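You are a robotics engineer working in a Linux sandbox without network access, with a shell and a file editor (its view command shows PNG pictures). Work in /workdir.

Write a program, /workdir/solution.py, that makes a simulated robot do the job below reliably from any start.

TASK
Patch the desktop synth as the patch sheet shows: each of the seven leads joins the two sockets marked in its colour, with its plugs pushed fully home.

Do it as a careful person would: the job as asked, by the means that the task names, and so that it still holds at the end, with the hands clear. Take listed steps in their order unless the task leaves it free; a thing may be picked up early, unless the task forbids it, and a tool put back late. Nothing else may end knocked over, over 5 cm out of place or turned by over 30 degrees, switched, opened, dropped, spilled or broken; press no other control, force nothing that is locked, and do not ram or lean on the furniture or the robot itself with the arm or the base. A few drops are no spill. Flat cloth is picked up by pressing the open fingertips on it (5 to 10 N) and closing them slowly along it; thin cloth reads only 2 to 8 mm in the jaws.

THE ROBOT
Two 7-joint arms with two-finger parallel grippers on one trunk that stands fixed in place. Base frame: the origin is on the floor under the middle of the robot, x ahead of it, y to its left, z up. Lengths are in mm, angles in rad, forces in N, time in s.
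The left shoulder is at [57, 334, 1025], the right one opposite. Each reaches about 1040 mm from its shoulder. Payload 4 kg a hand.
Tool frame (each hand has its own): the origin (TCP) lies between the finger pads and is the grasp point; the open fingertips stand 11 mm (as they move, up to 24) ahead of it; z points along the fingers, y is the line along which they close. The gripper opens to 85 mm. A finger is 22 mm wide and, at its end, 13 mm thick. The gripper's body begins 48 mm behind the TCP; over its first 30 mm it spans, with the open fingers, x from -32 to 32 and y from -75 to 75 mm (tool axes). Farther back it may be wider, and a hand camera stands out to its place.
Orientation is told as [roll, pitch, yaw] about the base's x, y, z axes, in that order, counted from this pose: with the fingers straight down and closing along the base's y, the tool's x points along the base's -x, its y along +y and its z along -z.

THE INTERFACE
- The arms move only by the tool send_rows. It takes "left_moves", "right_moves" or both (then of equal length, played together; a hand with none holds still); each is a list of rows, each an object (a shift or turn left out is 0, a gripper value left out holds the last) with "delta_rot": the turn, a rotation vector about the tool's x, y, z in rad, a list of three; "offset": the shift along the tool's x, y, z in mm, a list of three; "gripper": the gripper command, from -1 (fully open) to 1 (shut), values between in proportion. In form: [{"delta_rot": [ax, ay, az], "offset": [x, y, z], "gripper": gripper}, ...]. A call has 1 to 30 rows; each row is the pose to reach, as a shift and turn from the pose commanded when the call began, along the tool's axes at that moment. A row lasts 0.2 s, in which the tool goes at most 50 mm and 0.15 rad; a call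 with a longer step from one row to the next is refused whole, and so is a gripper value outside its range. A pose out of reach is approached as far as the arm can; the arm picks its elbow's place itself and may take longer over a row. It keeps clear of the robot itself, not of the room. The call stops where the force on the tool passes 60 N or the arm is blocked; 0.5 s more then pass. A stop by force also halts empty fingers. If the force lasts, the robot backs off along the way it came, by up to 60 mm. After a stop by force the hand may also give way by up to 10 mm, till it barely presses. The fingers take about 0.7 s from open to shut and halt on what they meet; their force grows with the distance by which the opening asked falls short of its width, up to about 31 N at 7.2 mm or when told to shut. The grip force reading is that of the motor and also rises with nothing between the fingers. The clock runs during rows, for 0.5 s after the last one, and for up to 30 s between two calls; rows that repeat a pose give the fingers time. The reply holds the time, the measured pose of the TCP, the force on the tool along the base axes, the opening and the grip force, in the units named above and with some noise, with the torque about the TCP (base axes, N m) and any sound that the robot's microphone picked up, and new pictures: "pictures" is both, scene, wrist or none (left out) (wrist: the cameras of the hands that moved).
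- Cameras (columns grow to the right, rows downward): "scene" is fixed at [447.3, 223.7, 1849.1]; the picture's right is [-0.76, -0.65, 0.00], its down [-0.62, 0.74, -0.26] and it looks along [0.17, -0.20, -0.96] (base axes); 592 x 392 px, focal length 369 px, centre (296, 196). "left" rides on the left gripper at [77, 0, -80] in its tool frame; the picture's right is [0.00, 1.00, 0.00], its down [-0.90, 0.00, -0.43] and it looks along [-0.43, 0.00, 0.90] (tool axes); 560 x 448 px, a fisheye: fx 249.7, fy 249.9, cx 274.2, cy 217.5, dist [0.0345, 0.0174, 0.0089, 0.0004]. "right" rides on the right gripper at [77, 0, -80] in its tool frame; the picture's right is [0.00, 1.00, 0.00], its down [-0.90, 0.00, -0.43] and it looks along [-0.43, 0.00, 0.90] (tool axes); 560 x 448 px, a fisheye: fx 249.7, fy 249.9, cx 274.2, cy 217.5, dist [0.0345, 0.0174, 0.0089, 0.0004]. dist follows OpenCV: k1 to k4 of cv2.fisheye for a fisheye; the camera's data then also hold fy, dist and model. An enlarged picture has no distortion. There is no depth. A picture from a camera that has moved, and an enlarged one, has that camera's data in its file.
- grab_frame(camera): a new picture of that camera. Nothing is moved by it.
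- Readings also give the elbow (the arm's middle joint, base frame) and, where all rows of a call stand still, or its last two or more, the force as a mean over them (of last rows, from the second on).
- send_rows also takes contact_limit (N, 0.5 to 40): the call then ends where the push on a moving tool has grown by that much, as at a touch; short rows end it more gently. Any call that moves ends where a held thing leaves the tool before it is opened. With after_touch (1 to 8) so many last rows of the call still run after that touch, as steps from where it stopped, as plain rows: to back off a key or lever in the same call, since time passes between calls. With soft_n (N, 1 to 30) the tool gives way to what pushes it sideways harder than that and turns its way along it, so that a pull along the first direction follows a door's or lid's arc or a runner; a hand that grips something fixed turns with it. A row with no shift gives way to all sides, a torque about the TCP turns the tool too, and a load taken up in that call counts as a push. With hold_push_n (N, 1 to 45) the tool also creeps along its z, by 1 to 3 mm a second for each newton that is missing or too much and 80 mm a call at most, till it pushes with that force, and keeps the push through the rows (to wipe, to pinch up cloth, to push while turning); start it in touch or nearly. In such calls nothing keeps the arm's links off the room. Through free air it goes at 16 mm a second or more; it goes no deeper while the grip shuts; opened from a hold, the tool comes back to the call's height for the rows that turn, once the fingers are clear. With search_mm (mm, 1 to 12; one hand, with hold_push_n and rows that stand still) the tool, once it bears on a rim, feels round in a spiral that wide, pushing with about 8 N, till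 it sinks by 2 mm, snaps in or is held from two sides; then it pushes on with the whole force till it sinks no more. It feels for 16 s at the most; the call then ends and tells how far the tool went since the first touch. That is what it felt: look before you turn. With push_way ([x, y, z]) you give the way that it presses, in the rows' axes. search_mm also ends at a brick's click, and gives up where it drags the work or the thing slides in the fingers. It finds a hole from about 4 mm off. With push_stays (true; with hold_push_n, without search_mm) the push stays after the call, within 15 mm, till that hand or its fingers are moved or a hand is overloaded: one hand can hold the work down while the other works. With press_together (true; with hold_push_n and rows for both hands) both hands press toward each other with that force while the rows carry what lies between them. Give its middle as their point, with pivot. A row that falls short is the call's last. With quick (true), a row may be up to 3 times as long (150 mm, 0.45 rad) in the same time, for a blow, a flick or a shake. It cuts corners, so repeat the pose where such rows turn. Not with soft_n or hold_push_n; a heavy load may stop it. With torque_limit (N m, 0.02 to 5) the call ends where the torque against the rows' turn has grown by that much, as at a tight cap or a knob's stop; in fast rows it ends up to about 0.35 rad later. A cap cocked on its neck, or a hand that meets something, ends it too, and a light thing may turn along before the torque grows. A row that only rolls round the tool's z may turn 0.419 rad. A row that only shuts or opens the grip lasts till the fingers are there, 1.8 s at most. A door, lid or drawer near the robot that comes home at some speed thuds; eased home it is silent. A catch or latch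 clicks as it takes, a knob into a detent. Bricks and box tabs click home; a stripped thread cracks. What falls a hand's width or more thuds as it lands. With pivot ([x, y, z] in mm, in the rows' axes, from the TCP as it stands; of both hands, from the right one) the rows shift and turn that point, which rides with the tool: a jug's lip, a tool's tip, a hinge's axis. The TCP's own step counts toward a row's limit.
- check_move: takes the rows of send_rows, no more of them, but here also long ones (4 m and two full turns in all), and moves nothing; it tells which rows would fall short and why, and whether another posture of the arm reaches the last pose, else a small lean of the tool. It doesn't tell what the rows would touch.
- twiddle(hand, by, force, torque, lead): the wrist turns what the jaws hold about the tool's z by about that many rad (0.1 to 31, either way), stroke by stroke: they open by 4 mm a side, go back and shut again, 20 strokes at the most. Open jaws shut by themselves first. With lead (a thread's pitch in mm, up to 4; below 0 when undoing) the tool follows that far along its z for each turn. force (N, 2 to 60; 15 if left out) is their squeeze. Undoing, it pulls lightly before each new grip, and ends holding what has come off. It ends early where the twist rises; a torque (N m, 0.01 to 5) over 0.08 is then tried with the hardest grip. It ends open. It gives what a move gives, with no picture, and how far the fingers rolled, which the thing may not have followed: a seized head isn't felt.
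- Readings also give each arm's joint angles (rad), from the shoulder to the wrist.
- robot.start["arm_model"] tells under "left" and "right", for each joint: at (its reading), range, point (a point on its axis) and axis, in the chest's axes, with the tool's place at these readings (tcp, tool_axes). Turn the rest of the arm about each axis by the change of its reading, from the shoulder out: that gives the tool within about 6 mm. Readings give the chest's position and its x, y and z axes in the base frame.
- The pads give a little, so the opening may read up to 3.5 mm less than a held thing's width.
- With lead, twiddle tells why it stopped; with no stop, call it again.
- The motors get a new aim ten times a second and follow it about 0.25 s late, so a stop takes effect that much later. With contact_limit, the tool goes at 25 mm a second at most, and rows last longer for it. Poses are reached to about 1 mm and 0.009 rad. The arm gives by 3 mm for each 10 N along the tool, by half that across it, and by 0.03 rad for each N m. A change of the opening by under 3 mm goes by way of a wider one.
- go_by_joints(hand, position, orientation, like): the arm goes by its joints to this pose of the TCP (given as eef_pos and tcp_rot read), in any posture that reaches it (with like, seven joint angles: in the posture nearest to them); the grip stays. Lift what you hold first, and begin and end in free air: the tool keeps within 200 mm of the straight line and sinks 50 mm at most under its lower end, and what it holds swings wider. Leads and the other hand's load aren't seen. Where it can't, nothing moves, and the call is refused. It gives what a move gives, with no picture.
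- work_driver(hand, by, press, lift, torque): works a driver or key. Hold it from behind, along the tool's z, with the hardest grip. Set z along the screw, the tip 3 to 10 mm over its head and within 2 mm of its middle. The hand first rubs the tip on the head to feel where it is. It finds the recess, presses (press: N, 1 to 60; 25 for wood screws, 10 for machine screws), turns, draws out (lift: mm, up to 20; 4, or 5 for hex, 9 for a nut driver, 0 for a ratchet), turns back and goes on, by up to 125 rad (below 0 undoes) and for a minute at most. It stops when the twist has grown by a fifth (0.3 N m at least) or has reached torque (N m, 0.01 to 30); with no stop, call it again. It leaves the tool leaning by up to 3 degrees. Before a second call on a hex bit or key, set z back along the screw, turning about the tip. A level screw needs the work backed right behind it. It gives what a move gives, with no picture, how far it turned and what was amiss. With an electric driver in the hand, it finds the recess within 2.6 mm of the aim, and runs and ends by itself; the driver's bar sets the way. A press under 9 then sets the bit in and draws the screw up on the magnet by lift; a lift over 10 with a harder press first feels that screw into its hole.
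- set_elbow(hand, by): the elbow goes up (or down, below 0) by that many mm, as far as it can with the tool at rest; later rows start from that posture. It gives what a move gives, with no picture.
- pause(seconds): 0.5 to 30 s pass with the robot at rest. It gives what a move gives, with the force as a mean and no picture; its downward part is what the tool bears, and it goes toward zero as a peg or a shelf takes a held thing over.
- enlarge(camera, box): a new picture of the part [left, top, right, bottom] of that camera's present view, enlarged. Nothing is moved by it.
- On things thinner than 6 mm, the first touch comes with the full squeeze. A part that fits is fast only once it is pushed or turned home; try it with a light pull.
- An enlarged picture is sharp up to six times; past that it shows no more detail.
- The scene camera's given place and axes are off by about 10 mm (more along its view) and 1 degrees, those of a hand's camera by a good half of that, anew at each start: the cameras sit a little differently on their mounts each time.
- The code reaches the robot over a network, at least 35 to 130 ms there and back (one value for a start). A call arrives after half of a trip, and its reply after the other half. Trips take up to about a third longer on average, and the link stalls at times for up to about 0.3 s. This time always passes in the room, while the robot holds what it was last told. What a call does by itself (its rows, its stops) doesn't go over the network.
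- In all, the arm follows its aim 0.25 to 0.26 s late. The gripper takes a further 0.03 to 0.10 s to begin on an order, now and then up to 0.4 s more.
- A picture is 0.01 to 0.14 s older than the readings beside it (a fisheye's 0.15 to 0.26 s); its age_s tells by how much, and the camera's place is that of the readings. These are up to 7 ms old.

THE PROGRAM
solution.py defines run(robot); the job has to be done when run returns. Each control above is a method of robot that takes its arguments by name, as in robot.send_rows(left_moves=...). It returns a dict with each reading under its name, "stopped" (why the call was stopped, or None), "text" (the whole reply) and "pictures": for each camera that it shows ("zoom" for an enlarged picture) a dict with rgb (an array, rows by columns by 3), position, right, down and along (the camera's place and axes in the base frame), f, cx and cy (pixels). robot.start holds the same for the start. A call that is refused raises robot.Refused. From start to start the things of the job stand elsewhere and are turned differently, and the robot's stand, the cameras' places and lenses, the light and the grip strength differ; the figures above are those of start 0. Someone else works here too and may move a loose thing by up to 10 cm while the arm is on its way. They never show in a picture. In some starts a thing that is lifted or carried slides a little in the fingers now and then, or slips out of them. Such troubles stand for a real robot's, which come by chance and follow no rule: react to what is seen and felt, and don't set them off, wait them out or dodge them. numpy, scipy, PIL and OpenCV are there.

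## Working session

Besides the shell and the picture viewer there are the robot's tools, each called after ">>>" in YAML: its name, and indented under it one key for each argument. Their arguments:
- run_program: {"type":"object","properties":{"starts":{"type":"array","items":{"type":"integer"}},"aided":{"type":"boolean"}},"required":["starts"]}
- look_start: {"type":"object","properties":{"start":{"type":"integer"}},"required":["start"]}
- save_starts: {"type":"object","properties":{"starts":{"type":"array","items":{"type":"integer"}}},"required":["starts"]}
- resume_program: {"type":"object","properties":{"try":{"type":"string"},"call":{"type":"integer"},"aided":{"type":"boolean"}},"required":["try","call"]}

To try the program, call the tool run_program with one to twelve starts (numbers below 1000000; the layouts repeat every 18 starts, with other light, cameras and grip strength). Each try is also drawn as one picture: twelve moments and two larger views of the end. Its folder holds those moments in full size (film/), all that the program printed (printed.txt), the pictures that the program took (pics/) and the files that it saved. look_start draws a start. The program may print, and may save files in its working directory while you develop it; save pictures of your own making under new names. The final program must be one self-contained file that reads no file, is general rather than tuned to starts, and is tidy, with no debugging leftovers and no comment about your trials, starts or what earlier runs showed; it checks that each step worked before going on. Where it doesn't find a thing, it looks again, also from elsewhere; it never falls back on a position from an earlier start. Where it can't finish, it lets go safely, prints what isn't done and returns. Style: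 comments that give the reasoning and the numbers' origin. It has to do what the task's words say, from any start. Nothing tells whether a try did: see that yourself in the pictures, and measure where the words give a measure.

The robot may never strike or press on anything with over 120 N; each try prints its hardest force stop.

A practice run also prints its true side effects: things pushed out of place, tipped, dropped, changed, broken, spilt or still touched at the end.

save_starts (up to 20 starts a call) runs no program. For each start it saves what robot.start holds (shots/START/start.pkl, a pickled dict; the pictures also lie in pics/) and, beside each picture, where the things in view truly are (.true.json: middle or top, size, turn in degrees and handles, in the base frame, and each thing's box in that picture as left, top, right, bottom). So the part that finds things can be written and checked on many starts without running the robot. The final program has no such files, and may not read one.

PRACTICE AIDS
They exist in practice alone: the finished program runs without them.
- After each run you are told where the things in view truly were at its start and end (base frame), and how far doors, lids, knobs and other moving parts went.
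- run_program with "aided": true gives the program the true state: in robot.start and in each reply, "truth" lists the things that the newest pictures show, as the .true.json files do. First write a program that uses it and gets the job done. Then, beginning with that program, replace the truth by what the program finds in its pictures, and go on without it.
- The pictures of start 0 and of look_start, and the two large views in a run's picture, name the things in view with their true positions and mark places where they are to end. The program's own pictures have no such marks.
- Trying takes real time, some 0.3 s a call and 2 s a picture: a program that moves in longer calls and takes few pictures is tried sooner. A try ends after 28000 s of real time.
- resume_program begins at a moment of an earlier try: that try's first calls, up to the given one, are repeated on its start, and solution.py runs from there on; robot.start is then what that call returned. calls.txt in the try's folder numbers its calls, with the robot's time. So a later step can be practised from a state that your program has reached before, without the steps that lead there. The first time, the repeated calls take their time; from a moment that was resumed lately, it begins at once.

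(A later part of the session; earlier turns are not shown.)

```bash
cd /workdir && f=runs/028_start289/log.txt; a=$(grep -n '  in hand right' $f | head -1 | cut -d: -f1); sed -n "$((a-2)),$((a+60))p" $f | grep -v '^#' | cut -c1-250; grep -h REAL runs/025_*/log.txt; tail -qn1 runs/024_*/calls.txt
```

```text
  rings [[0.731, 0.486], [0.828, 0.484], [0.831, 0.384], [0.712, 0.245], [0.528, 0.62], [0.537, 0.504], [0.493, 0.399], [0.504, 0.3], [0.457, 0.151]] [1.0, 0.0]
  in hand right [21.2, 0.0, 37.5] 40 -> [([2.6, -6.4, 0.9], 0.72), ([1.5, -4.3, 0.8], 0.71), ([2.6, -6.4, 0.9], 0.73), ([2.7, -6.6, 0.9], 0.78), ([1.9, -0.0, 1.0], 0.62)] 3 T[731, -50, 803]/0 T[684, -125, 910]/1
   sunk [-0.1, -0.8, 27.5] [0.7, 0.5, -0.2] T[731, -50, 803]/0 T[683, -130, 831]/1
   sunk [0.8, -0.2, 27.5] [-0.7, -0.7, 1.3] T[731, -50, 803]/0 T[684, -129, 831]/1
  entered 0 0 [0.8, -0.2, 27.5] [-0.7, -0.7, 1.3] 0.0
   sunk [-2.0, -1.3, 27.6] [1.0, 0.8, 0.6] T[731, -50, 803]/0 T[681, -131, 832]/1
  entered -3 0 [-2.0, -1.3, 27.6] [1.0, 0.8, 0.6] 0.0
   sunk [1.6, 2.9, 28.9] [-0.8, -0.6, 1.0] T[731, -50, 803]/0 T[685, -126, 833]/1
   sunk [1.7, 3.2, 28.7] [-1.1, -0.2, 0.5] T[731, -50, 803]/0 T[685, -126, 833]/1
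  entered 3 0 [1.7, 3.2, 28.7] [-1.1, -0.2, 0.5] 0.0
   sunk [-5.5, -3.1, 29.0] [0.2, 0.7, -0.3] T[731, -50, 803]/0 T[677, -133, 833]/1
  entered -6 0 [-5.5, -3.1, 29.0] [0.2, 0.7, -0.3] 0.0
   sunk [4.9, 1.4, 28.7] [0.1, -0.6, 0.5] T[731, -50, 803]/0 T[688, -128, 833]/1
  entered 6 0 [4.9, 1.4, 28.7] [0.1, -0.6, 0.5] 0.0
   sunk [0.9, -3.0, 28.8] [-0.7, 0.6, 0.3] T[731, -50, 803]/0 T[684, -132, 833]/1
  entered -1.5 -2.7 [0.9, -3.0, 28.8] [-0.7, 0.6, 0.3] 0.0
   sunk [-1.3, 1.2, 26.7] [0.3, -1.3, 0.0] T[731, -50, 803]/0 T[681, -128, 831]/0
   sunk [-1.4, 0.2, 18.8] [2.3, -0.3, 1.3] T[731, -50, 803]/0 T[682, -129, 823]/1
  entered -1.5 2.7 [-1.4, 0.2, 18.8] [2.3, -0.3, 1.3] 0.0
   step [672.7, -136.0, 853.8] [1.5, -1.1, 1.6] T[731, -50, 803]/0 T[682, -129, 819]/0
   step [673.1, -136.2, 850.4] [-1.1, -0.9, 4.0] T[731, -50, 803]/0 T[682, -129, 815]/0
   step [674.1, -136.1, 849.4] [-2.0, -0.5, 6.2] T[731, -50, 803]/0 T[683, -128, 814]/1
   step [673.9, -136.1, 848.1] [-0.1, 0.7, 10.0] T[731, -50, 803]/0 T[682, -128, 814]/1
   step [673.6, -135.9, 843.5] [-1.0, 0.9, 8.9] T[731, -50, 803]/0 T[682, -128, 809]/1
   step [673.4, -136.0, 840.8] [0.6, 0.4, 8.6] T[731, -50, 803]/0 T[682, -128, 806]/1
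   step [673.7, -136.0, 837.7] [-2.1, -0.3, 10.6] T[731, -50, 803]/0 T[682, -128, 803]/1
   step [673.5, -136.0, 837.6] [-1.3, -0.6, 14.6] T[731, -50, 803]/0 T[682, -128, 803]/0
  pushed right yellow 0 [-1.3, -0.6, 14.6] snap True pitch 40 heading 40
END set() ['purple'] REAL 3292 sim 1753.2
END set() [] REAL 1841 sim 945.6
END set() [] REAL 1901 sim 983.1
END set() [] REAL 1928 sim 1013.5
END set() [] REAL 2256 sim 1163.5
END set() [] REAL 2052 sim 1018.8
END set() [] REAL 1877 sim 974.5
END set() [] REAL 1863 sim 952.3
END set() [] REAL 1971 sim 977.0
END set() [] REAL 2678 sim 1339.6
END set() [] REAL 2274 sim 1142.1
END set() ['white'] REAL 5610 sim 2711.1
700 1405.3 s go_by_joints
727 1351.8 s go_by_joints
765 1462.1 s go_by_joints
1429 2777.3 s go_by_joints
676 1337.5 s go_by_joints
667 1292.0 s go_by_joints
655 1275.0 s go_by_joints
661 1296.5 s go_by_joints
651 1231.4 s go_by_joints
661 1341.8 s go_by_joints
652 1339.2 s go_by_joints
687 1352.5 s go_by_joints
```

```bash
cd /workdir; ls dev; md5sum solution.py dev/sol024.py; wc -l dev/p*.py
```

```text
b.sh
cam0.py
dbg.py
ds.py
e1.py
e10.py
e11.py
e12.py
e13.py
e14.py
e15.py
e16.py
e17.py
e2.py
e3.py
e4.py
e5.py
e6.py
e7.py
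e8.py
e9.py
ed.py
final.py
ins.pkl
ins2.pkl
ins3.pkl
k1.py
k2.py
kin0.py
lib0.py
mont.py
old011
old012
old014
old016
old019
old020
old022
old024
old026
p0_head.py
p1_base.py
p2_arm.py
p3_view.py
p4_plug.py
p4b_sheet.py
p5_move.py
p6_survey.py
p7_hand.py
p7_job.py
p7_old.py
p8_job.py
p9_run.py
pc.py
pl.py
seg.sh
sol012.py
sol024.py
t1.py
t10.py
t11.py
t12.py
t13.py
t14.py
t15.py
t2.py
t20.py
t21.py
t22.py
t23.py
t24.py
t25.py
t26.py
t27.py
t28.py
t29.py
t3.py
t30.py
t31.py
t32.py
t33.py
t34.py
t35.py
t36.py
t37.py
t38.py
t4.py
t40.py
t41.py
t42.py
t43.py
t44.py
t45.py
t46.py
t47.py
t48.py
t49.py
t5.py
t50.py
t51.py
t52.py
t53.py
t54.py
t55.py
t6.py
t7.py
t8.py
t9.py
tl.py
vis0.py
win.sh
x1.py
a37ca24ce1ca9dff95a579fd8046dace  solution.py
3df23f19f2f6fce4b48084bf70e7f849  dev/sol024.py
    13 dev/p0_head.py
    68 dev/p1_base.py
   140 dev/p2_arm.py
   160 dev/p3_view.py
   233 dev/p4_plug.py
    61 dev/p4b_sheet.py
   263 dev/p5_move.py
   204 dev/p6_survey.py
   473 dev/p7_hand.py
   325 dev/p7_job.py
   325 dev/p7_old.py
   483 dev/p8_job.py
    17 dev/p9_run.py
     9 dev/pc.py
     5 dev/pl.py
  2779 total
```

```bash
cd /workdir; cat dev/p8_job.py
```

```text
# --------------------------------------------------------------------------- plugging in

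ENTRY_DEPTH = 13.0                         # the pin slides in that far before the contact spring holds it up
HOME = 2.5                                 # mm over the socket up to which a picture counts a plug as home
CABLE_WIDTH = 5.0                          # jaws that read less hold a cable at most
PLAY = 24.0                                # an opening that frees a barrel but fits between its neighbours
# Places (ahead, aside) at which the pin is tried. The funnel takes a pin that is 2.5 mm off. What is least
# sure is the pin's distance from the camera; a cable that the plug has met has turned it toward the camera.
TOUCHES = ((0, 0), (-3, 0), (3, 0), (-6, 0), (6, 0), (-1.5, -2.7), (-1.5, 2.7), (1.5, -2.7), (1.5, 2.7),
           (9, 0), (-5, -1.5), (-5, 1.5), (5, -2), (5, 2), (-9, 0), (12, 0))
# Pushes as (mm by which the grasp is raised, N that end them). The contact spring gives at 13 N;
# more is needed where the hand has to bend cables aside. A weak grip slides from 20 N on.
PUSHES = ((0, 25), (7, 28), (8, 34))
# An arm that is stretched farther from its shoulder (mm, level) lifts less than the spring holds:
# with steep fingers, and with flat ones, which bring the wrist nearer.
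PULL_STRETCH = (770, 850)
YIELD = np.array([0.5, 0.5, 0.85])         # mm that the arm gives for each newton, sideways and upward
# Balls (x, y, z, radius; tool frame) on the closed hand that come nearest to the panel:
# knuckles, finger joints, outer links and camera.
UNDERSIDE = np.array([[12, 14, -25, 8], [12, -14, -25, 8], [6, 33, -26, 10], [6, -33, -26, 10],
                      [6, 44, -45, 10], [6, -44, -45, 10], [77, 0, -88, 24]], float)
TAIL_HEIGHT = 8 - RELIEF                   # a plugged plug, with its cable bent over its tail


class Patcher(Handler):
    """Plugs the leads in, one plug after the other, and puts right what went wrong on the way."""

    def __init__(self, robot):
        super().__init__(robot)
        self.proud = set()                 # sockets whose plug is in, but not known to be home
        self.snapped = set()               # sockets whose plug has been heard to snap in
        self.asides = {h: [0.0] for h in HANDS}    # how far beside its aim each hand has found the holes

    # ---- planning

    def sockets_of(self, colour):
        """Each hand serves the socket on its side, unless the other one is left with the last plug."""
        sockets = sorted(self.patch[colour], key=lambda k: -self.sockets()[k][1])
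        if any(k in self.seated and list(self.held) == [h] for h, k in zip(HANDS, sockets)):
            sockets.reverse()
        return dict(zip(HANDS, sockets))

    def in_the_way(self, k, others, lean, heading):
        """By how many mm the plugs in the other sockets would hold a hand up at socket k."""
        sockets = self.sockets()
        balls = sockets[k] - PAD_ON * UP + (UNDERSIDE[:, :3] - PAD_AT) @ tool_axes(lean, heading).T
        tails, radii = sockets[list(others)] + TAIL_HEIGHT * UP, UNDERSIDE[:, 3]
        apart = np.maximum(np.linalg.norm((balls - tails[:, None])[..., :2], axis=-1) - radii, 0)
        return np.sum(np.maximum(tails[:, 2:] - balls[:, 2] + radii, 0) * np.exp(-(apart / 8) ** 2))

    def stance(self, h, k, leans):
        """(cost, lean, heading) of the best way for a hand to hold a plug in a socket."""
        socket, options = self.sockets()[k], []
        for lean, inward in itertools.product(leans, (5, 10, 15, 22, 30, 40)):
            heading = self.heading(h, socket, inward)
            R = tool_axes(lean, heading)
            p = socket - PAD_ON * UP - R @ PAD_AT
            cost = max(self.posture(h, p + shift, R, other=(), stay=0)[0] for shift in (
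                12 * R[:, 2], [8, -SIDE[h] * 5, CARRY_HEIGHT], -100 * R[:, 2]))      # in, above and drawn back
            cost += 0.03 * self.in_the_way(k, set(self.seated) - {k}, lean, heading)
            options.append((cost + 0.04 * lean + ((-SIDE[h] * heading - 40) / 28) ** 2, lean, heading))
        return min(options)

    def plan_socket(self, h, k):
        """(lean, heading) for a socket. Steep fingers clear the plugs in front best, but with less than
        38 degrees the gripper's body touches a dangling plug's cable; far sockets need more lean."""
        cost, lean, heading = self.stance(h, k, [self.pitch(h)] if self.well_held(h) else (38, 41, 44, 47, 50))
        if cost < UNFIT:
            return lean, heading
        if not self.well_held(h):
            raise Trouble(f"the {h} hand cannot reach the socket at {self.sockets()[k].round()}")
        self.held[h].score = 0.0           # not with the plug held at this angle
        return self.plan_socket(h, k)

    def lead_order(self):
        """The sheet leaves the order free. Leads are taken before other loops droop over them,
        and as few plugs as may be stand in the hands' way."""
        places, costs = self.sockets(), {}
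        plans = {k: self.plan_socket(h, k) for colour in COLOURS for h, k in self.sockets_of(colour).items()}
        for early, late in itertools.permutations(COLOURS, 2):
            lying = [plug.at for plug in self.lying.get(late, [])]
            gap = min([np.linalg.norm(at - places[j]) for at in lying for j in self.patch[early]], default=np.inf)
            in_front = any(abs(self.room.to_synth(at)[1]) < SYNTH_BOX[2] for at in lying)
            hindered = sum(self.in_the_way(k, self.patch[early], *plans[k]) for k in self.patch[late])
            costs[early, late] = 5.0 * in_front + 3 * np.clip((220 - gap) / 80, 0, 1) + 0.1 * hindered
        return min(itertools.permutations(COLOURS),
                   key=lambda order: sum(costs[pair] for pair in itertools.combinations(order, 2)))

    # ---- looking

    def measure_in_hand(self, h, colour, view):
        """The plug may have slid between the pads; its pitch is left as it was seen from two sides.
        Returns the share of its edges that fit. Those of its collar are only 4 mm apart and easily
        mistaken for each other, so the fit starts from several places."""
        p, R = view.tool_pose()
        old = self.held[h].moved(R, p)
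        frame = np.array([old.way, np.cross(R[:, 1], old.way), R[:, 1]])       # along it, nearer, aside

        def matches(slides):
            return pattern_scores(view, colour, old.point(MIDDLE) + slides @ frame, np.tile(old.way, (len(slides), 1)))

        def fit_from(start):
            return fit_plug(view, old.moved(np.eye(3), start @ frame),
                            lambda at, way: np.r_[(frame @ (at - old.at) - start) / [4, 3, 1], (way - old.way) / 0.005],
                            lambda points: behind_fingers(view.at, (p, R), points))

        slides = np.array(list(itertools.product(np.arange(-14, 14.1), np.arange(-9, 9.1, 1.5), [0])))
        by_colour = slides[np.argmax(matches(slides) - np.sum((slides / [40, 20, 1]) ** 2, 1))]
        fits = [fit_from(start) for start in np.array([by_colour] + [[along, -3, 0] for along in (-3, 0, 3, 6)])]
        slides = np.array([frame @ (fit.at - old.at) for fit in fits])
        rare = abs(slides[:, 0]) + np.maximum(slides[:, 1], 0)     # closing pads nudge a plug away, if at all
        best = np.argmax([fit.score for fit in fits] + 0.3 * matches(slides) - 0.02 * rare)
        log('  in hand', h, P3(self.held[h].at), round(self.pitch(h)), '->', [(P3(s), round(float(k.score), 2)) for s, k in zip(slides, fits)], best, truth(self, colour))
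        if fits[best].score > 0.5:
            # Only its size tells its distance, and that overstates a slide: touches bear out 0.6 of it.
            sight = unit(fits[best].point(MIDDLE) - view.at)
            at = fits[best].at + (0.5 - 0.4 * slides[best, 1]) * sight / (sight @ frame[1])
            self.held[h].at = (at - p) @ R
        return fits[best].score

    def socket_offset(self, view, socket):
        """Where this picture has the nearby rings, against the survey; None if neither they nor
        the plugs around them are where they should be."""
        sockets = self.sockets()
        near = [k for k in range(16) if np.linalg.norm(sockets[k] - socket) < 95]
        free = [k for k in near if k not in self.seated]
        rings = ring_pixels(view, sockets[free])
        offsets = [view.on_level(uv, socket[2]) - sockets[free[i]] for i, uv in rings.items()]
        plugs = [pattern_scores(view, self.seated[k], sockets[[k]] - MIDDLE * UP, -UP[None])[0]
                 for k in near if k in self.seated]
        log('  rings', [P3(o[:2]) for o in offsets], P3(plugs + [0], 2))
        if offsets:
            return np.median(offsets, axis=0)
        return np.zeros(3) if max(plugs, default=0) > 0.7 else None

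    def see_standing(self, view, colour, socket, expected=0.0):
        """How far a plug's shoulder stands over this socket, and the share of its edges that fit;
        (None, 0) if no plug is seen upright there."""
        tries = np.array(list(itertools.product((-1, 0, 1), (-1, 0, 1), np.arange(-4, 28, 0.5))))
        scores = pattern_scores(view, colour, socket + tries - MIDDLE * UP, np.tile(-UP, (len(tries), 1)))
        fits = [fit_plug(view, Plug(socket + start, -UP),
                         lambda at, way: np.r_[(at - socket)[:2] / 0.4, way[:2] / 0.005],
                         lambda points: points[..., 2] < socket[2] + 1)
                for start in (expected * UP, tries[scores > scores.max() - 0.02].mean(0))]
        log('  standing', colour, round(float(scores.max()), 2), P3(tries[scores > scores.max() - 0.02].mean(0)), [(P3(f.at - socket), round(float(f.score), 2)) for f in fits], truth(self, colour))
        fit = fits[int(fits[1].score > fits[0].score + 0.08)]
        return (fit.at[2] - socket[2], fit.score) if fit.score > 0.5 and scores.max() > 0.25 else (None, 0)

    # ---- one plug

    def depth(self, h, socket):
        return socket[2] - self.plug_in_hand(h).point(TIP)[2]

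    def sink(self, h, distance, step, limit, aside=0.0):
        """Straight down in short rows, till the force stops it."""
        depths = np.linspace(0, distance, min(int(abs(distance) / step) + 2, 31))[1:]
        return self.nudge(h, [aside - depth * UP for depth in depths], contact_limit=limit)

    def way_given(self, h):
        """The level shift that takes the side force off the hand."""
        return np.clip(YIELD * self.force(h), -2, 2) * [1, 1, 0]

    def touch(self, h, aim, stands):
        """Let the pin down lightly, and tell whether it has gone in. The funnel draws it over the hole but may
        stop it there, so the hand gives way to that pull and goes on firmly for as long as it gains. That turns
        a plug which stands on the panel between the pads, so it is spared at the depths where it stood before."""
        self.sink(h, ENTRY_DEPTH - self.depth(h, aim), 1.2, 2.5)
        log('   sunk', P3(self.plug_in_hand(h).at - aim), P3(self.force(h)), truth(self, self.colour))
        for _ in range(3):
            before = self.depth(h, aim)
            if before > 7 or any(abs(before - stand) < 0.35 for stand in stands):
                break
            self.sink(h, ENTRY_DEPTH - before, 2.5, 7, self.way_given(h))
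            log('   sunk', P3(self.plug_in_hand(h).at - aim), P3(self.force(h)), truth(self, self.colour))
            if self.depth(h, aim) < before + 1:
                stands.append(min(before, self.depth(h, aim)))
                break
        return self.depth(h, aim) > 7 and self.has_barrel(h)

    def enter(self, h, aim, heading):
        """Find the hole by light touches. What is left of a camera's error sideways is the same
        at every socket, so the holes that were found before set the aim right."""
        p, R = self.holding(h, aim + (TIP + 5) * UP, heading)
        p += np.median(self.asides[h]) * R[:, 1]
        if self.shift(h, p, R, contact_limit=8)["stopped"]:
            p[2] = self.poses[h][0][2] + 5
        stands = []
        for ahead, aside in TOUCHES:
            spot = p + turn(np.radians(heading) * UP) @ [ahead, aside, 0]
            if not self.has_barrel(h) or self.depth(h, aim) < -20:
                break
            if np.linalg.norm((self.poses[h][0] - spot)[:2]) > 0.8:
                self.place(h, spot, R)
            entered = self.touch(h, aim, stands)
            log('  entered', ahead, aside, P3(self.plug_in_hand(h).at - aim), P3(self.force(h)), round(np.median(self.asides[h]), 1))
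            if entered:
                self.asides[h].append((self.plug_in_hand(h).at + self.way_given(h) - aim) @ R[:, 1])
                return True
            self.shift(h, spot, speed=40)
        return False

    def push_step(self, h, down):
        """A side load of a few newtons jams the pin, and the arm drifts as it is loaded, so each step gives way
        to the side force. Cables that lean on the hand falsify that force; so a plug that takes more than its
        spring accounts for is wiggled too. Returns how far the hand got."""
        step, height = self.way_given(h) - down * UP, self.poses[h][0][2]
        wiggles = [2.5 * level(k * np.pi / 3) for k in range(6) if self.force(h)[2] > 16]
        self.nudge(h, [step + wiggle for wiggle in wiggles] + [step, step])
        log('   step', P3(self.poses[h][0]), P3(self.force(h)), truth(self, self.colour) if hasattr(self, 'colour') else '')
        return height - self.poses[h][0][2]

    def push(self, h, socket, limit):
        """Push till the plug snaps in, and on till it stands; returns how far over the socket it was felt to end."""
        snaps, start = self.heard["snap"], self.poses[h][0]
        for _ in range(18):
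            at_limit = self.force(h)[2] > limit
            self.push_step(h, 0 if at_limit else 4)
            if self.heard["snap"] > snaps or at_limit or self.state["stopped"] or self.depth(h, socket) > TIP + 6:
                break
            if np.linalg.norm((self.poses[h][0] - start)[:2]) > 10:    # a pin that is in keeps the hand nearer
                return TIP
        for _ in range(3 * (self.heard["snap"] > snaps)):      # the snap comes up to 2 mm before the end
            if self.push_step(h, 3) < 0.4 or self.force(h)[2] > limit + 7:
                break
        return max(TIP - self.depth(h, socket), 0)

    def unload(self, h, most=60):
        self.nudge(h, [YIELD * np.clip(self.force(h), -most, most) * share for share in (0.5, 1, 1)])

    def note_socket(self, k, colour=None, home=False):
        """What stands in a socket now."""
        self.proud.discard(k)
        if colour is None:
            self.seated.pop(k, None)
            self.snapped.discard(k)
        else:
            self.seated[k] = colour
            (self.snapped if home else self.proud).add(k)

    def grasp_standing(self, h, k, shoulder, R, higher=0):
        plug = Plug(shoulder, -UP)
        self.place(h, plug.point(PAD_ON - higher) - R @ PAD_AT, R, contact_limit=12)
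        try:
            self.close_on(h, plug)
        except Trouble:
            if self.opening(h) < EMPTY:
                self.note_socket(k)
            self.grip(h, PLAY)
            raise

    def press_home(self, h, colour, k, socket, lean, heading):
        """Push the plug home and let go. If it is held askew, or the fingers come to rest on its neighbours,
        they take it anew, higher up, as it stands in the socket. A plug snaps only once."""
        snaps, height = self.heard["snap"], 0
        for attempt, (higher, limit) in enumerate(PUSHES):
            if attempt:
                self.grasp_standing(h, k, socket + height * UP, tool_axes(lean, heading), higher)
            felt = self.push(h, socket, limit)
            log('  pushed', h, colour, round(felt, 1), P3(self.force(h)), 'snap', self.heard["snap"] > snaps, 'pitch', round(self.pitch(h)), 'heading', round(heading))
            if felt > TIP - ENTRY_DEPTH + 2 and k not in self.seated:      # the pin is not in after all
                return self.unload(h)
            self.unload(h, 6)              # no more: a cable under the hand would lift it, and the plug with it
            self.let_go(h, PLAY)
            if self.force(h)[2] > 3:
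                self.unload(h)
            self.note_socket(k, colour, self.heard["snap"] > snaps or k in self.snapped and felt < HOME)
            if k not in self.proud:
                return
            seen, _ = self.see_standing(self.look(h, Plug(socket, -UP).box(14)), colour, socket, felt)
            height = np.clip(felt if seen is None else seen, felt - 2, max(felt, TIP - ENTRY_DEPTH - 2))

    def lift_out(self, h, colour, k, heading):
        """Straight up: the spring lets go at 10 N, and the synth's weight holds it down. Another lead's cable
        may have got between the pads too; it stops the pull as it slips out, or it is all that stays in them."""
        socket, pops = self.sockets()[k], self.heard["pop"]
        for _ in range(2):
            if self.depth(h, socket) > -3 and self.opening(h) > CABLE_WIDTH:
                self.sink(h, -self.depth(h, socket) - 30, 3.0, 40)
                log('  pulled', round(self.depth(h, socket), 1), self.opening(h), P3(self.force(h)), truth(self, colour))
        popped, self.heard["pop"] = self.heard["pop"] > pops, pops     # only pops that were not meant are counted
        lost = self.opening(h) <= CABLE_WIDTH
        stuck = k in self.snapped and not popped if lost else self.depth(h, socket) > -3
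        self.note_socket(k, colour if stuck else None)
        if stuck or lost and OTHER[h] in self.held:
            self.let_go(h, PLAY)
            raise Trouble(f"the {h} hand did not get the {colour} plug out of its socket")
        self.thread({h: self.holding(h, socket + CARRY_HEIGHT * UP, heading)})

    def insert(self, h, colour, k, lean, heading):
        socket = self.sockets()[k]
        view = self.look(h, np.vstack([self.plug_in_hand(h).box(12), corners(socket, 40, 70, 0)]))
        offset = self.socket_offset(view, socket)
        if (offset is None or np.linalg.norm(offset) > 3.5) and self.follow_synth(h):
            raise Trouble("the synth has moved")
        aim = socket if offset is None else socket + offset
        if self.measure_in_hand(h, colour, view) < 0.65 and self.held[h].score < 1:
            self.held[h].score = 0.0       # the touches that missed may have turned it
        if not self.well_held(h):
            raise Trouble(f"the {colour} plug has slid in the {h} jaws")
        entered = self.enter(h, aim, heading)
        if entered:
            self.press_home(h, colour, k, aim, lean, heading)
        if k not in self.seated:           # a hold gets a second chance if the pin has only missed
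            self.held[h].score = 0.0 if entered else self.held[h].score - 0.5
            self.lift_out(h, colour, k, heading)
            self.follow_synth(h)
            raise Trouble(f"the {colour} plug did not go into its socket")
        self.leave(h)

    def stretch(self, h, k):
        return np.linalg.norm((self.sockets()[k] - self.arms[h].shoulder)[:2])

    def stance_anew(self, k, hands, attempt):
        """(hand, lean, heading) to take a plug that stands in a socket; another one at each attempt."""
        options = sorted((*self.stance(h, k, leans), h) for h in hands if self.stretch(h, k) < PULL_STRETCH[1]
                         for leans in (((28, 32), (38, 44, 50)) if self.stretch(h, k) < PULL_STRETCH[0]
                                       else ((48,), (52,))))
        options = [(h, lean, heading) for cost, lean, heading, h in options if cost < UNFIT]
        if not options:
            raise Trouble(f"no free hand reaches the socket at {self.sockets()[k].round()}")
        return options[attempt % len(options)]

    def reach_standing(self, h, colour, k, lean, heading, higher=0):
        """Grasp a plug that stands in a socket."""
        socket, R = self.sockets()[k], tool_axes(lean, heading)
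        p = socket + (higher - PAD_ON) * UP - R @ PAD_AT
        if OTHER[h] not in self.held:
            self.rest(OTHER[h])
        if self.among_cables(h):
            self.leave(h)
        self.grip(h, PLAY + 4)
        self.jump(h, p - 150 * R[:, 2] + 20 * UP, R)
        self.thread({h: (p - 45 * R[:, 2], R)})
        height = self.see_standing(self.look(h, Plug(socket, -UP).box(16)), colour, socket)[0] or 0.0
        self.grasp_standing(h, k, socket + np.clip(height, 0, TIP - ENTRY_DEPTH) * UP, R, higher)

    def press_again(self, colour, k, attempt):
        """If that does not bring the plug home, something is under it: it is drawn, to be set in anew."""
        h, lean, heading = self.stance_anew(k, HANDS, attempt)
        self.reach_standing(h, colour, k, lean, heading, PUSHES[1][0])
        self.press_home(h, colour, k, self.sockets()[k], lean, heading)
        if k in self.proud:
            self.reach_standing(h, colour, k, lean, heading)
            self.lift_out(h, colour, k, heading)

    # ---- one lead

    def beside(self, h, socket, heading):
        """Where a hand waits with its plug while the other one works at `socket`: the hands need
        115 mm between them, and the cable reaches that far."""
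        return self.holding(h, socket + [-15, SIDE[h] * 118, CARRY_HEIGHT], heading)

    def plug_in(self, colour, hands, sockets, plans):
        """Plug the next plug in; with two to go, the hand that has to reach across goes first."""
        spots = {h: self.sockets()[k] for h, k in sockets.items()}
        h = hands[0] if len(hands) == 1 else HANDS[int(spots["left"][1] + spots["right"][1] > 0)]
        goals = {h: self.holding(h, spots[h] + CARRY_HEIGHT * UP, plans[h][1])}
        if len(hands) == 1:
            self.rest(OTHER[h])
        else:
            goals[OTHER[h]] = self.beside(OTHER[h], spots[h], plans[OTHER[h]][1])
            if not all(map(self.over_synth, HANDS)):
                self.carry(0.8 * np.mean([p[1] for p, _ in goals.values()]))
        self.swivel_for(h, goals[h], self.holding(h, spots[h], plans[h][1]))
        self.thread(goals)
        if not all(map(self.has_barrel, hands)):
            raise Trouble(f"a {colour} plug has slipped in the jaws")
        self.insert(h, colour, sockets[h], *plans[h])

    def unplug(self, colour, k, plans, attempt):
        """The lead's other plug was lost or is badly held; this one is drawn to get at it again."""
        if all(self.stretch(h, k) >= PULL_STRETCH[1] for h in HANDS if h not in self.held):
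            self.put_down(colour)
        for other in list(self.held):
            try:
                if not self.has_barrel(other):
                    raise Trouble("the jaws hold only its cable")
                self.thread({other: self.beside(other, self.sockets()[k], plans[other][1])})
            except Trouble as trouble:     # too little of the lead is free to make way with it
                print(f"The {other} hand lets the {colour} lead go: {trouble}")
                self.let_go(other, 40)
                self.leave(other)
        h, lean, heading = self.stance_anew(k, [h for h in HANDS if h not in self.held], attempt)
        self.reach_standing(h, colour, k, lean, heading)
        self.lift_out(h, colour, k, heading)

    def next_step(self, colour, attempt):
        """Take whatever step the lead's present state calls for."""
        for h in HANDS:
            if h not in self.held and self.among_cables(h):
                self.leave(h)
        if not self.held:
            self.check_synth()
        sockets = self.sockets_of(colour)
        to_go = [h for h in HANDS if sockets[h] not in self.seated]
        plans = {h: self.plan_socket(h, sockets[h]) for h in to_go}
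        unready = [h for h in to_go if not self.well_held(h)]
        if not to_go:
            self.press_again(colour, min(self.proud & set(sockets.values())), attempt)
        elif not unready:
            self.plug_in(colour, to_go, sockets, plans)
        elif len(to_go) == 1:
            self.unplug(colour, sockets[OTHER[to_go[0]]], plans, attempt)
        elif not self.held:
            self.pick(colour)
        elif len(self.held) == 1:
            self.take_dangling(colour, {h: plans[h][0] for h in HANDS}, attempt)
        else:
            self.release_to_dangle(unready)

    def is_patched(self, colour):
        return sum(there == colour and k not in self.proud for k, there in self.seated.items()) == 2

    def patch_lead(self, colour):
        """Go on till both plugs are home, or leave the lead for a later round."""
        log('LEAD', colour, self.sockets_of(colour), 't', self.state['time'])
        self.tried, troubles = [], 0
        self.colour = colour  # log
        for _ in range(40):
            self.check_holds(colour)
            if self.is_patched(colour) or troubles > 8:
                break
            try:
                self.next_step(colour, troubles)
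            except self.mishaps as trouble:
                troubles += 1
                print(f"{colour} lead: {trouble}")
                log('TROUBLE', colour, str(trouble)[:110], 't', self.state['time'])
                self.wait(SHUT_TIME)
        self.put_down(colour)

    # ---- the whole patch

    def inspect(self):
        """Look at the plugs from up to four sides, and note those that stand proud or are gone. Unless a plug
        has been heard to pop, it takes one plain picture or two doubtful ones to outweigh its snap."""
        doubts, proud, gone = set(self.seated), [], []
        needed = 1 if self.heard["pop"] else 2
        self.check_synth()
        for h, aside, inward in (("left", 70, (0, 15)), ("right", -70, (0, 15)),
                                 ("left", -50, (35, 25)), ("right", 50, (35, 25))):
            if not doubts:
                break
            self.rest(OTHER[h])
            self.open_wide(h)
            if self.view_from(h, self.room.synth[:3] + [0, aside, 20], 290, (20, 28), inward):
                view = self.look(h, corners(self.room.synth[:3] + 25 * UP, 40, 165, 25))
                seen = {k: self.see_standing(view, colour, self.sockets()[k]) for k, colour in self.seated.items()}
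                heights = [height for height, _ in seen.values() if height is not None]
                usual = np.clip(np.median(heights + [0]), -2, 4)       # a picture may have them all 3 mm too high
                log('  usual', round(usual, 1), {k: (round(v[0] - usual, 1), round(v[1], 2)) for k, v in seen.items() if k in doubts and v[0] is not None and v[0] - usual > 1.5})
                for k in sorted(doubts):
                    height, share = seen[k]
                    if height is None:
                        gone += [k] * len(ring_pixels(view, self.sockets()[[k]]))
                    elif height - usual < HOME:
                        doubts.discard(k)
                    elif share > 0.85 and height - usual > 2 * HOME:
                        doubts.discard(k)
                        self.proud.add(k)
                    else:
                        proud.append(k)
        log('INSPECT doubts', doubts, 'proud', proud, self.proud, 'gone', gone, self.heard)
        for k in doubts:
            if proud.count(k) >= needed:
                self.proud.add(k)
            elif gone.count(k) >= needed:
                self.note_socket(k)

    def open_leads(self):
        return [colour for colour in COLOURS if not self.is_patched(colour)]

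    def patch_all(self):
        order = self.lead_order()
        log('ORDER', order)
        for _ in range(3):
            for colour in order:
                if not self.is_patched(colour):
                    self.patch_lead(colour)
            self.inspect()
            if not self.open_leads():
                break
```

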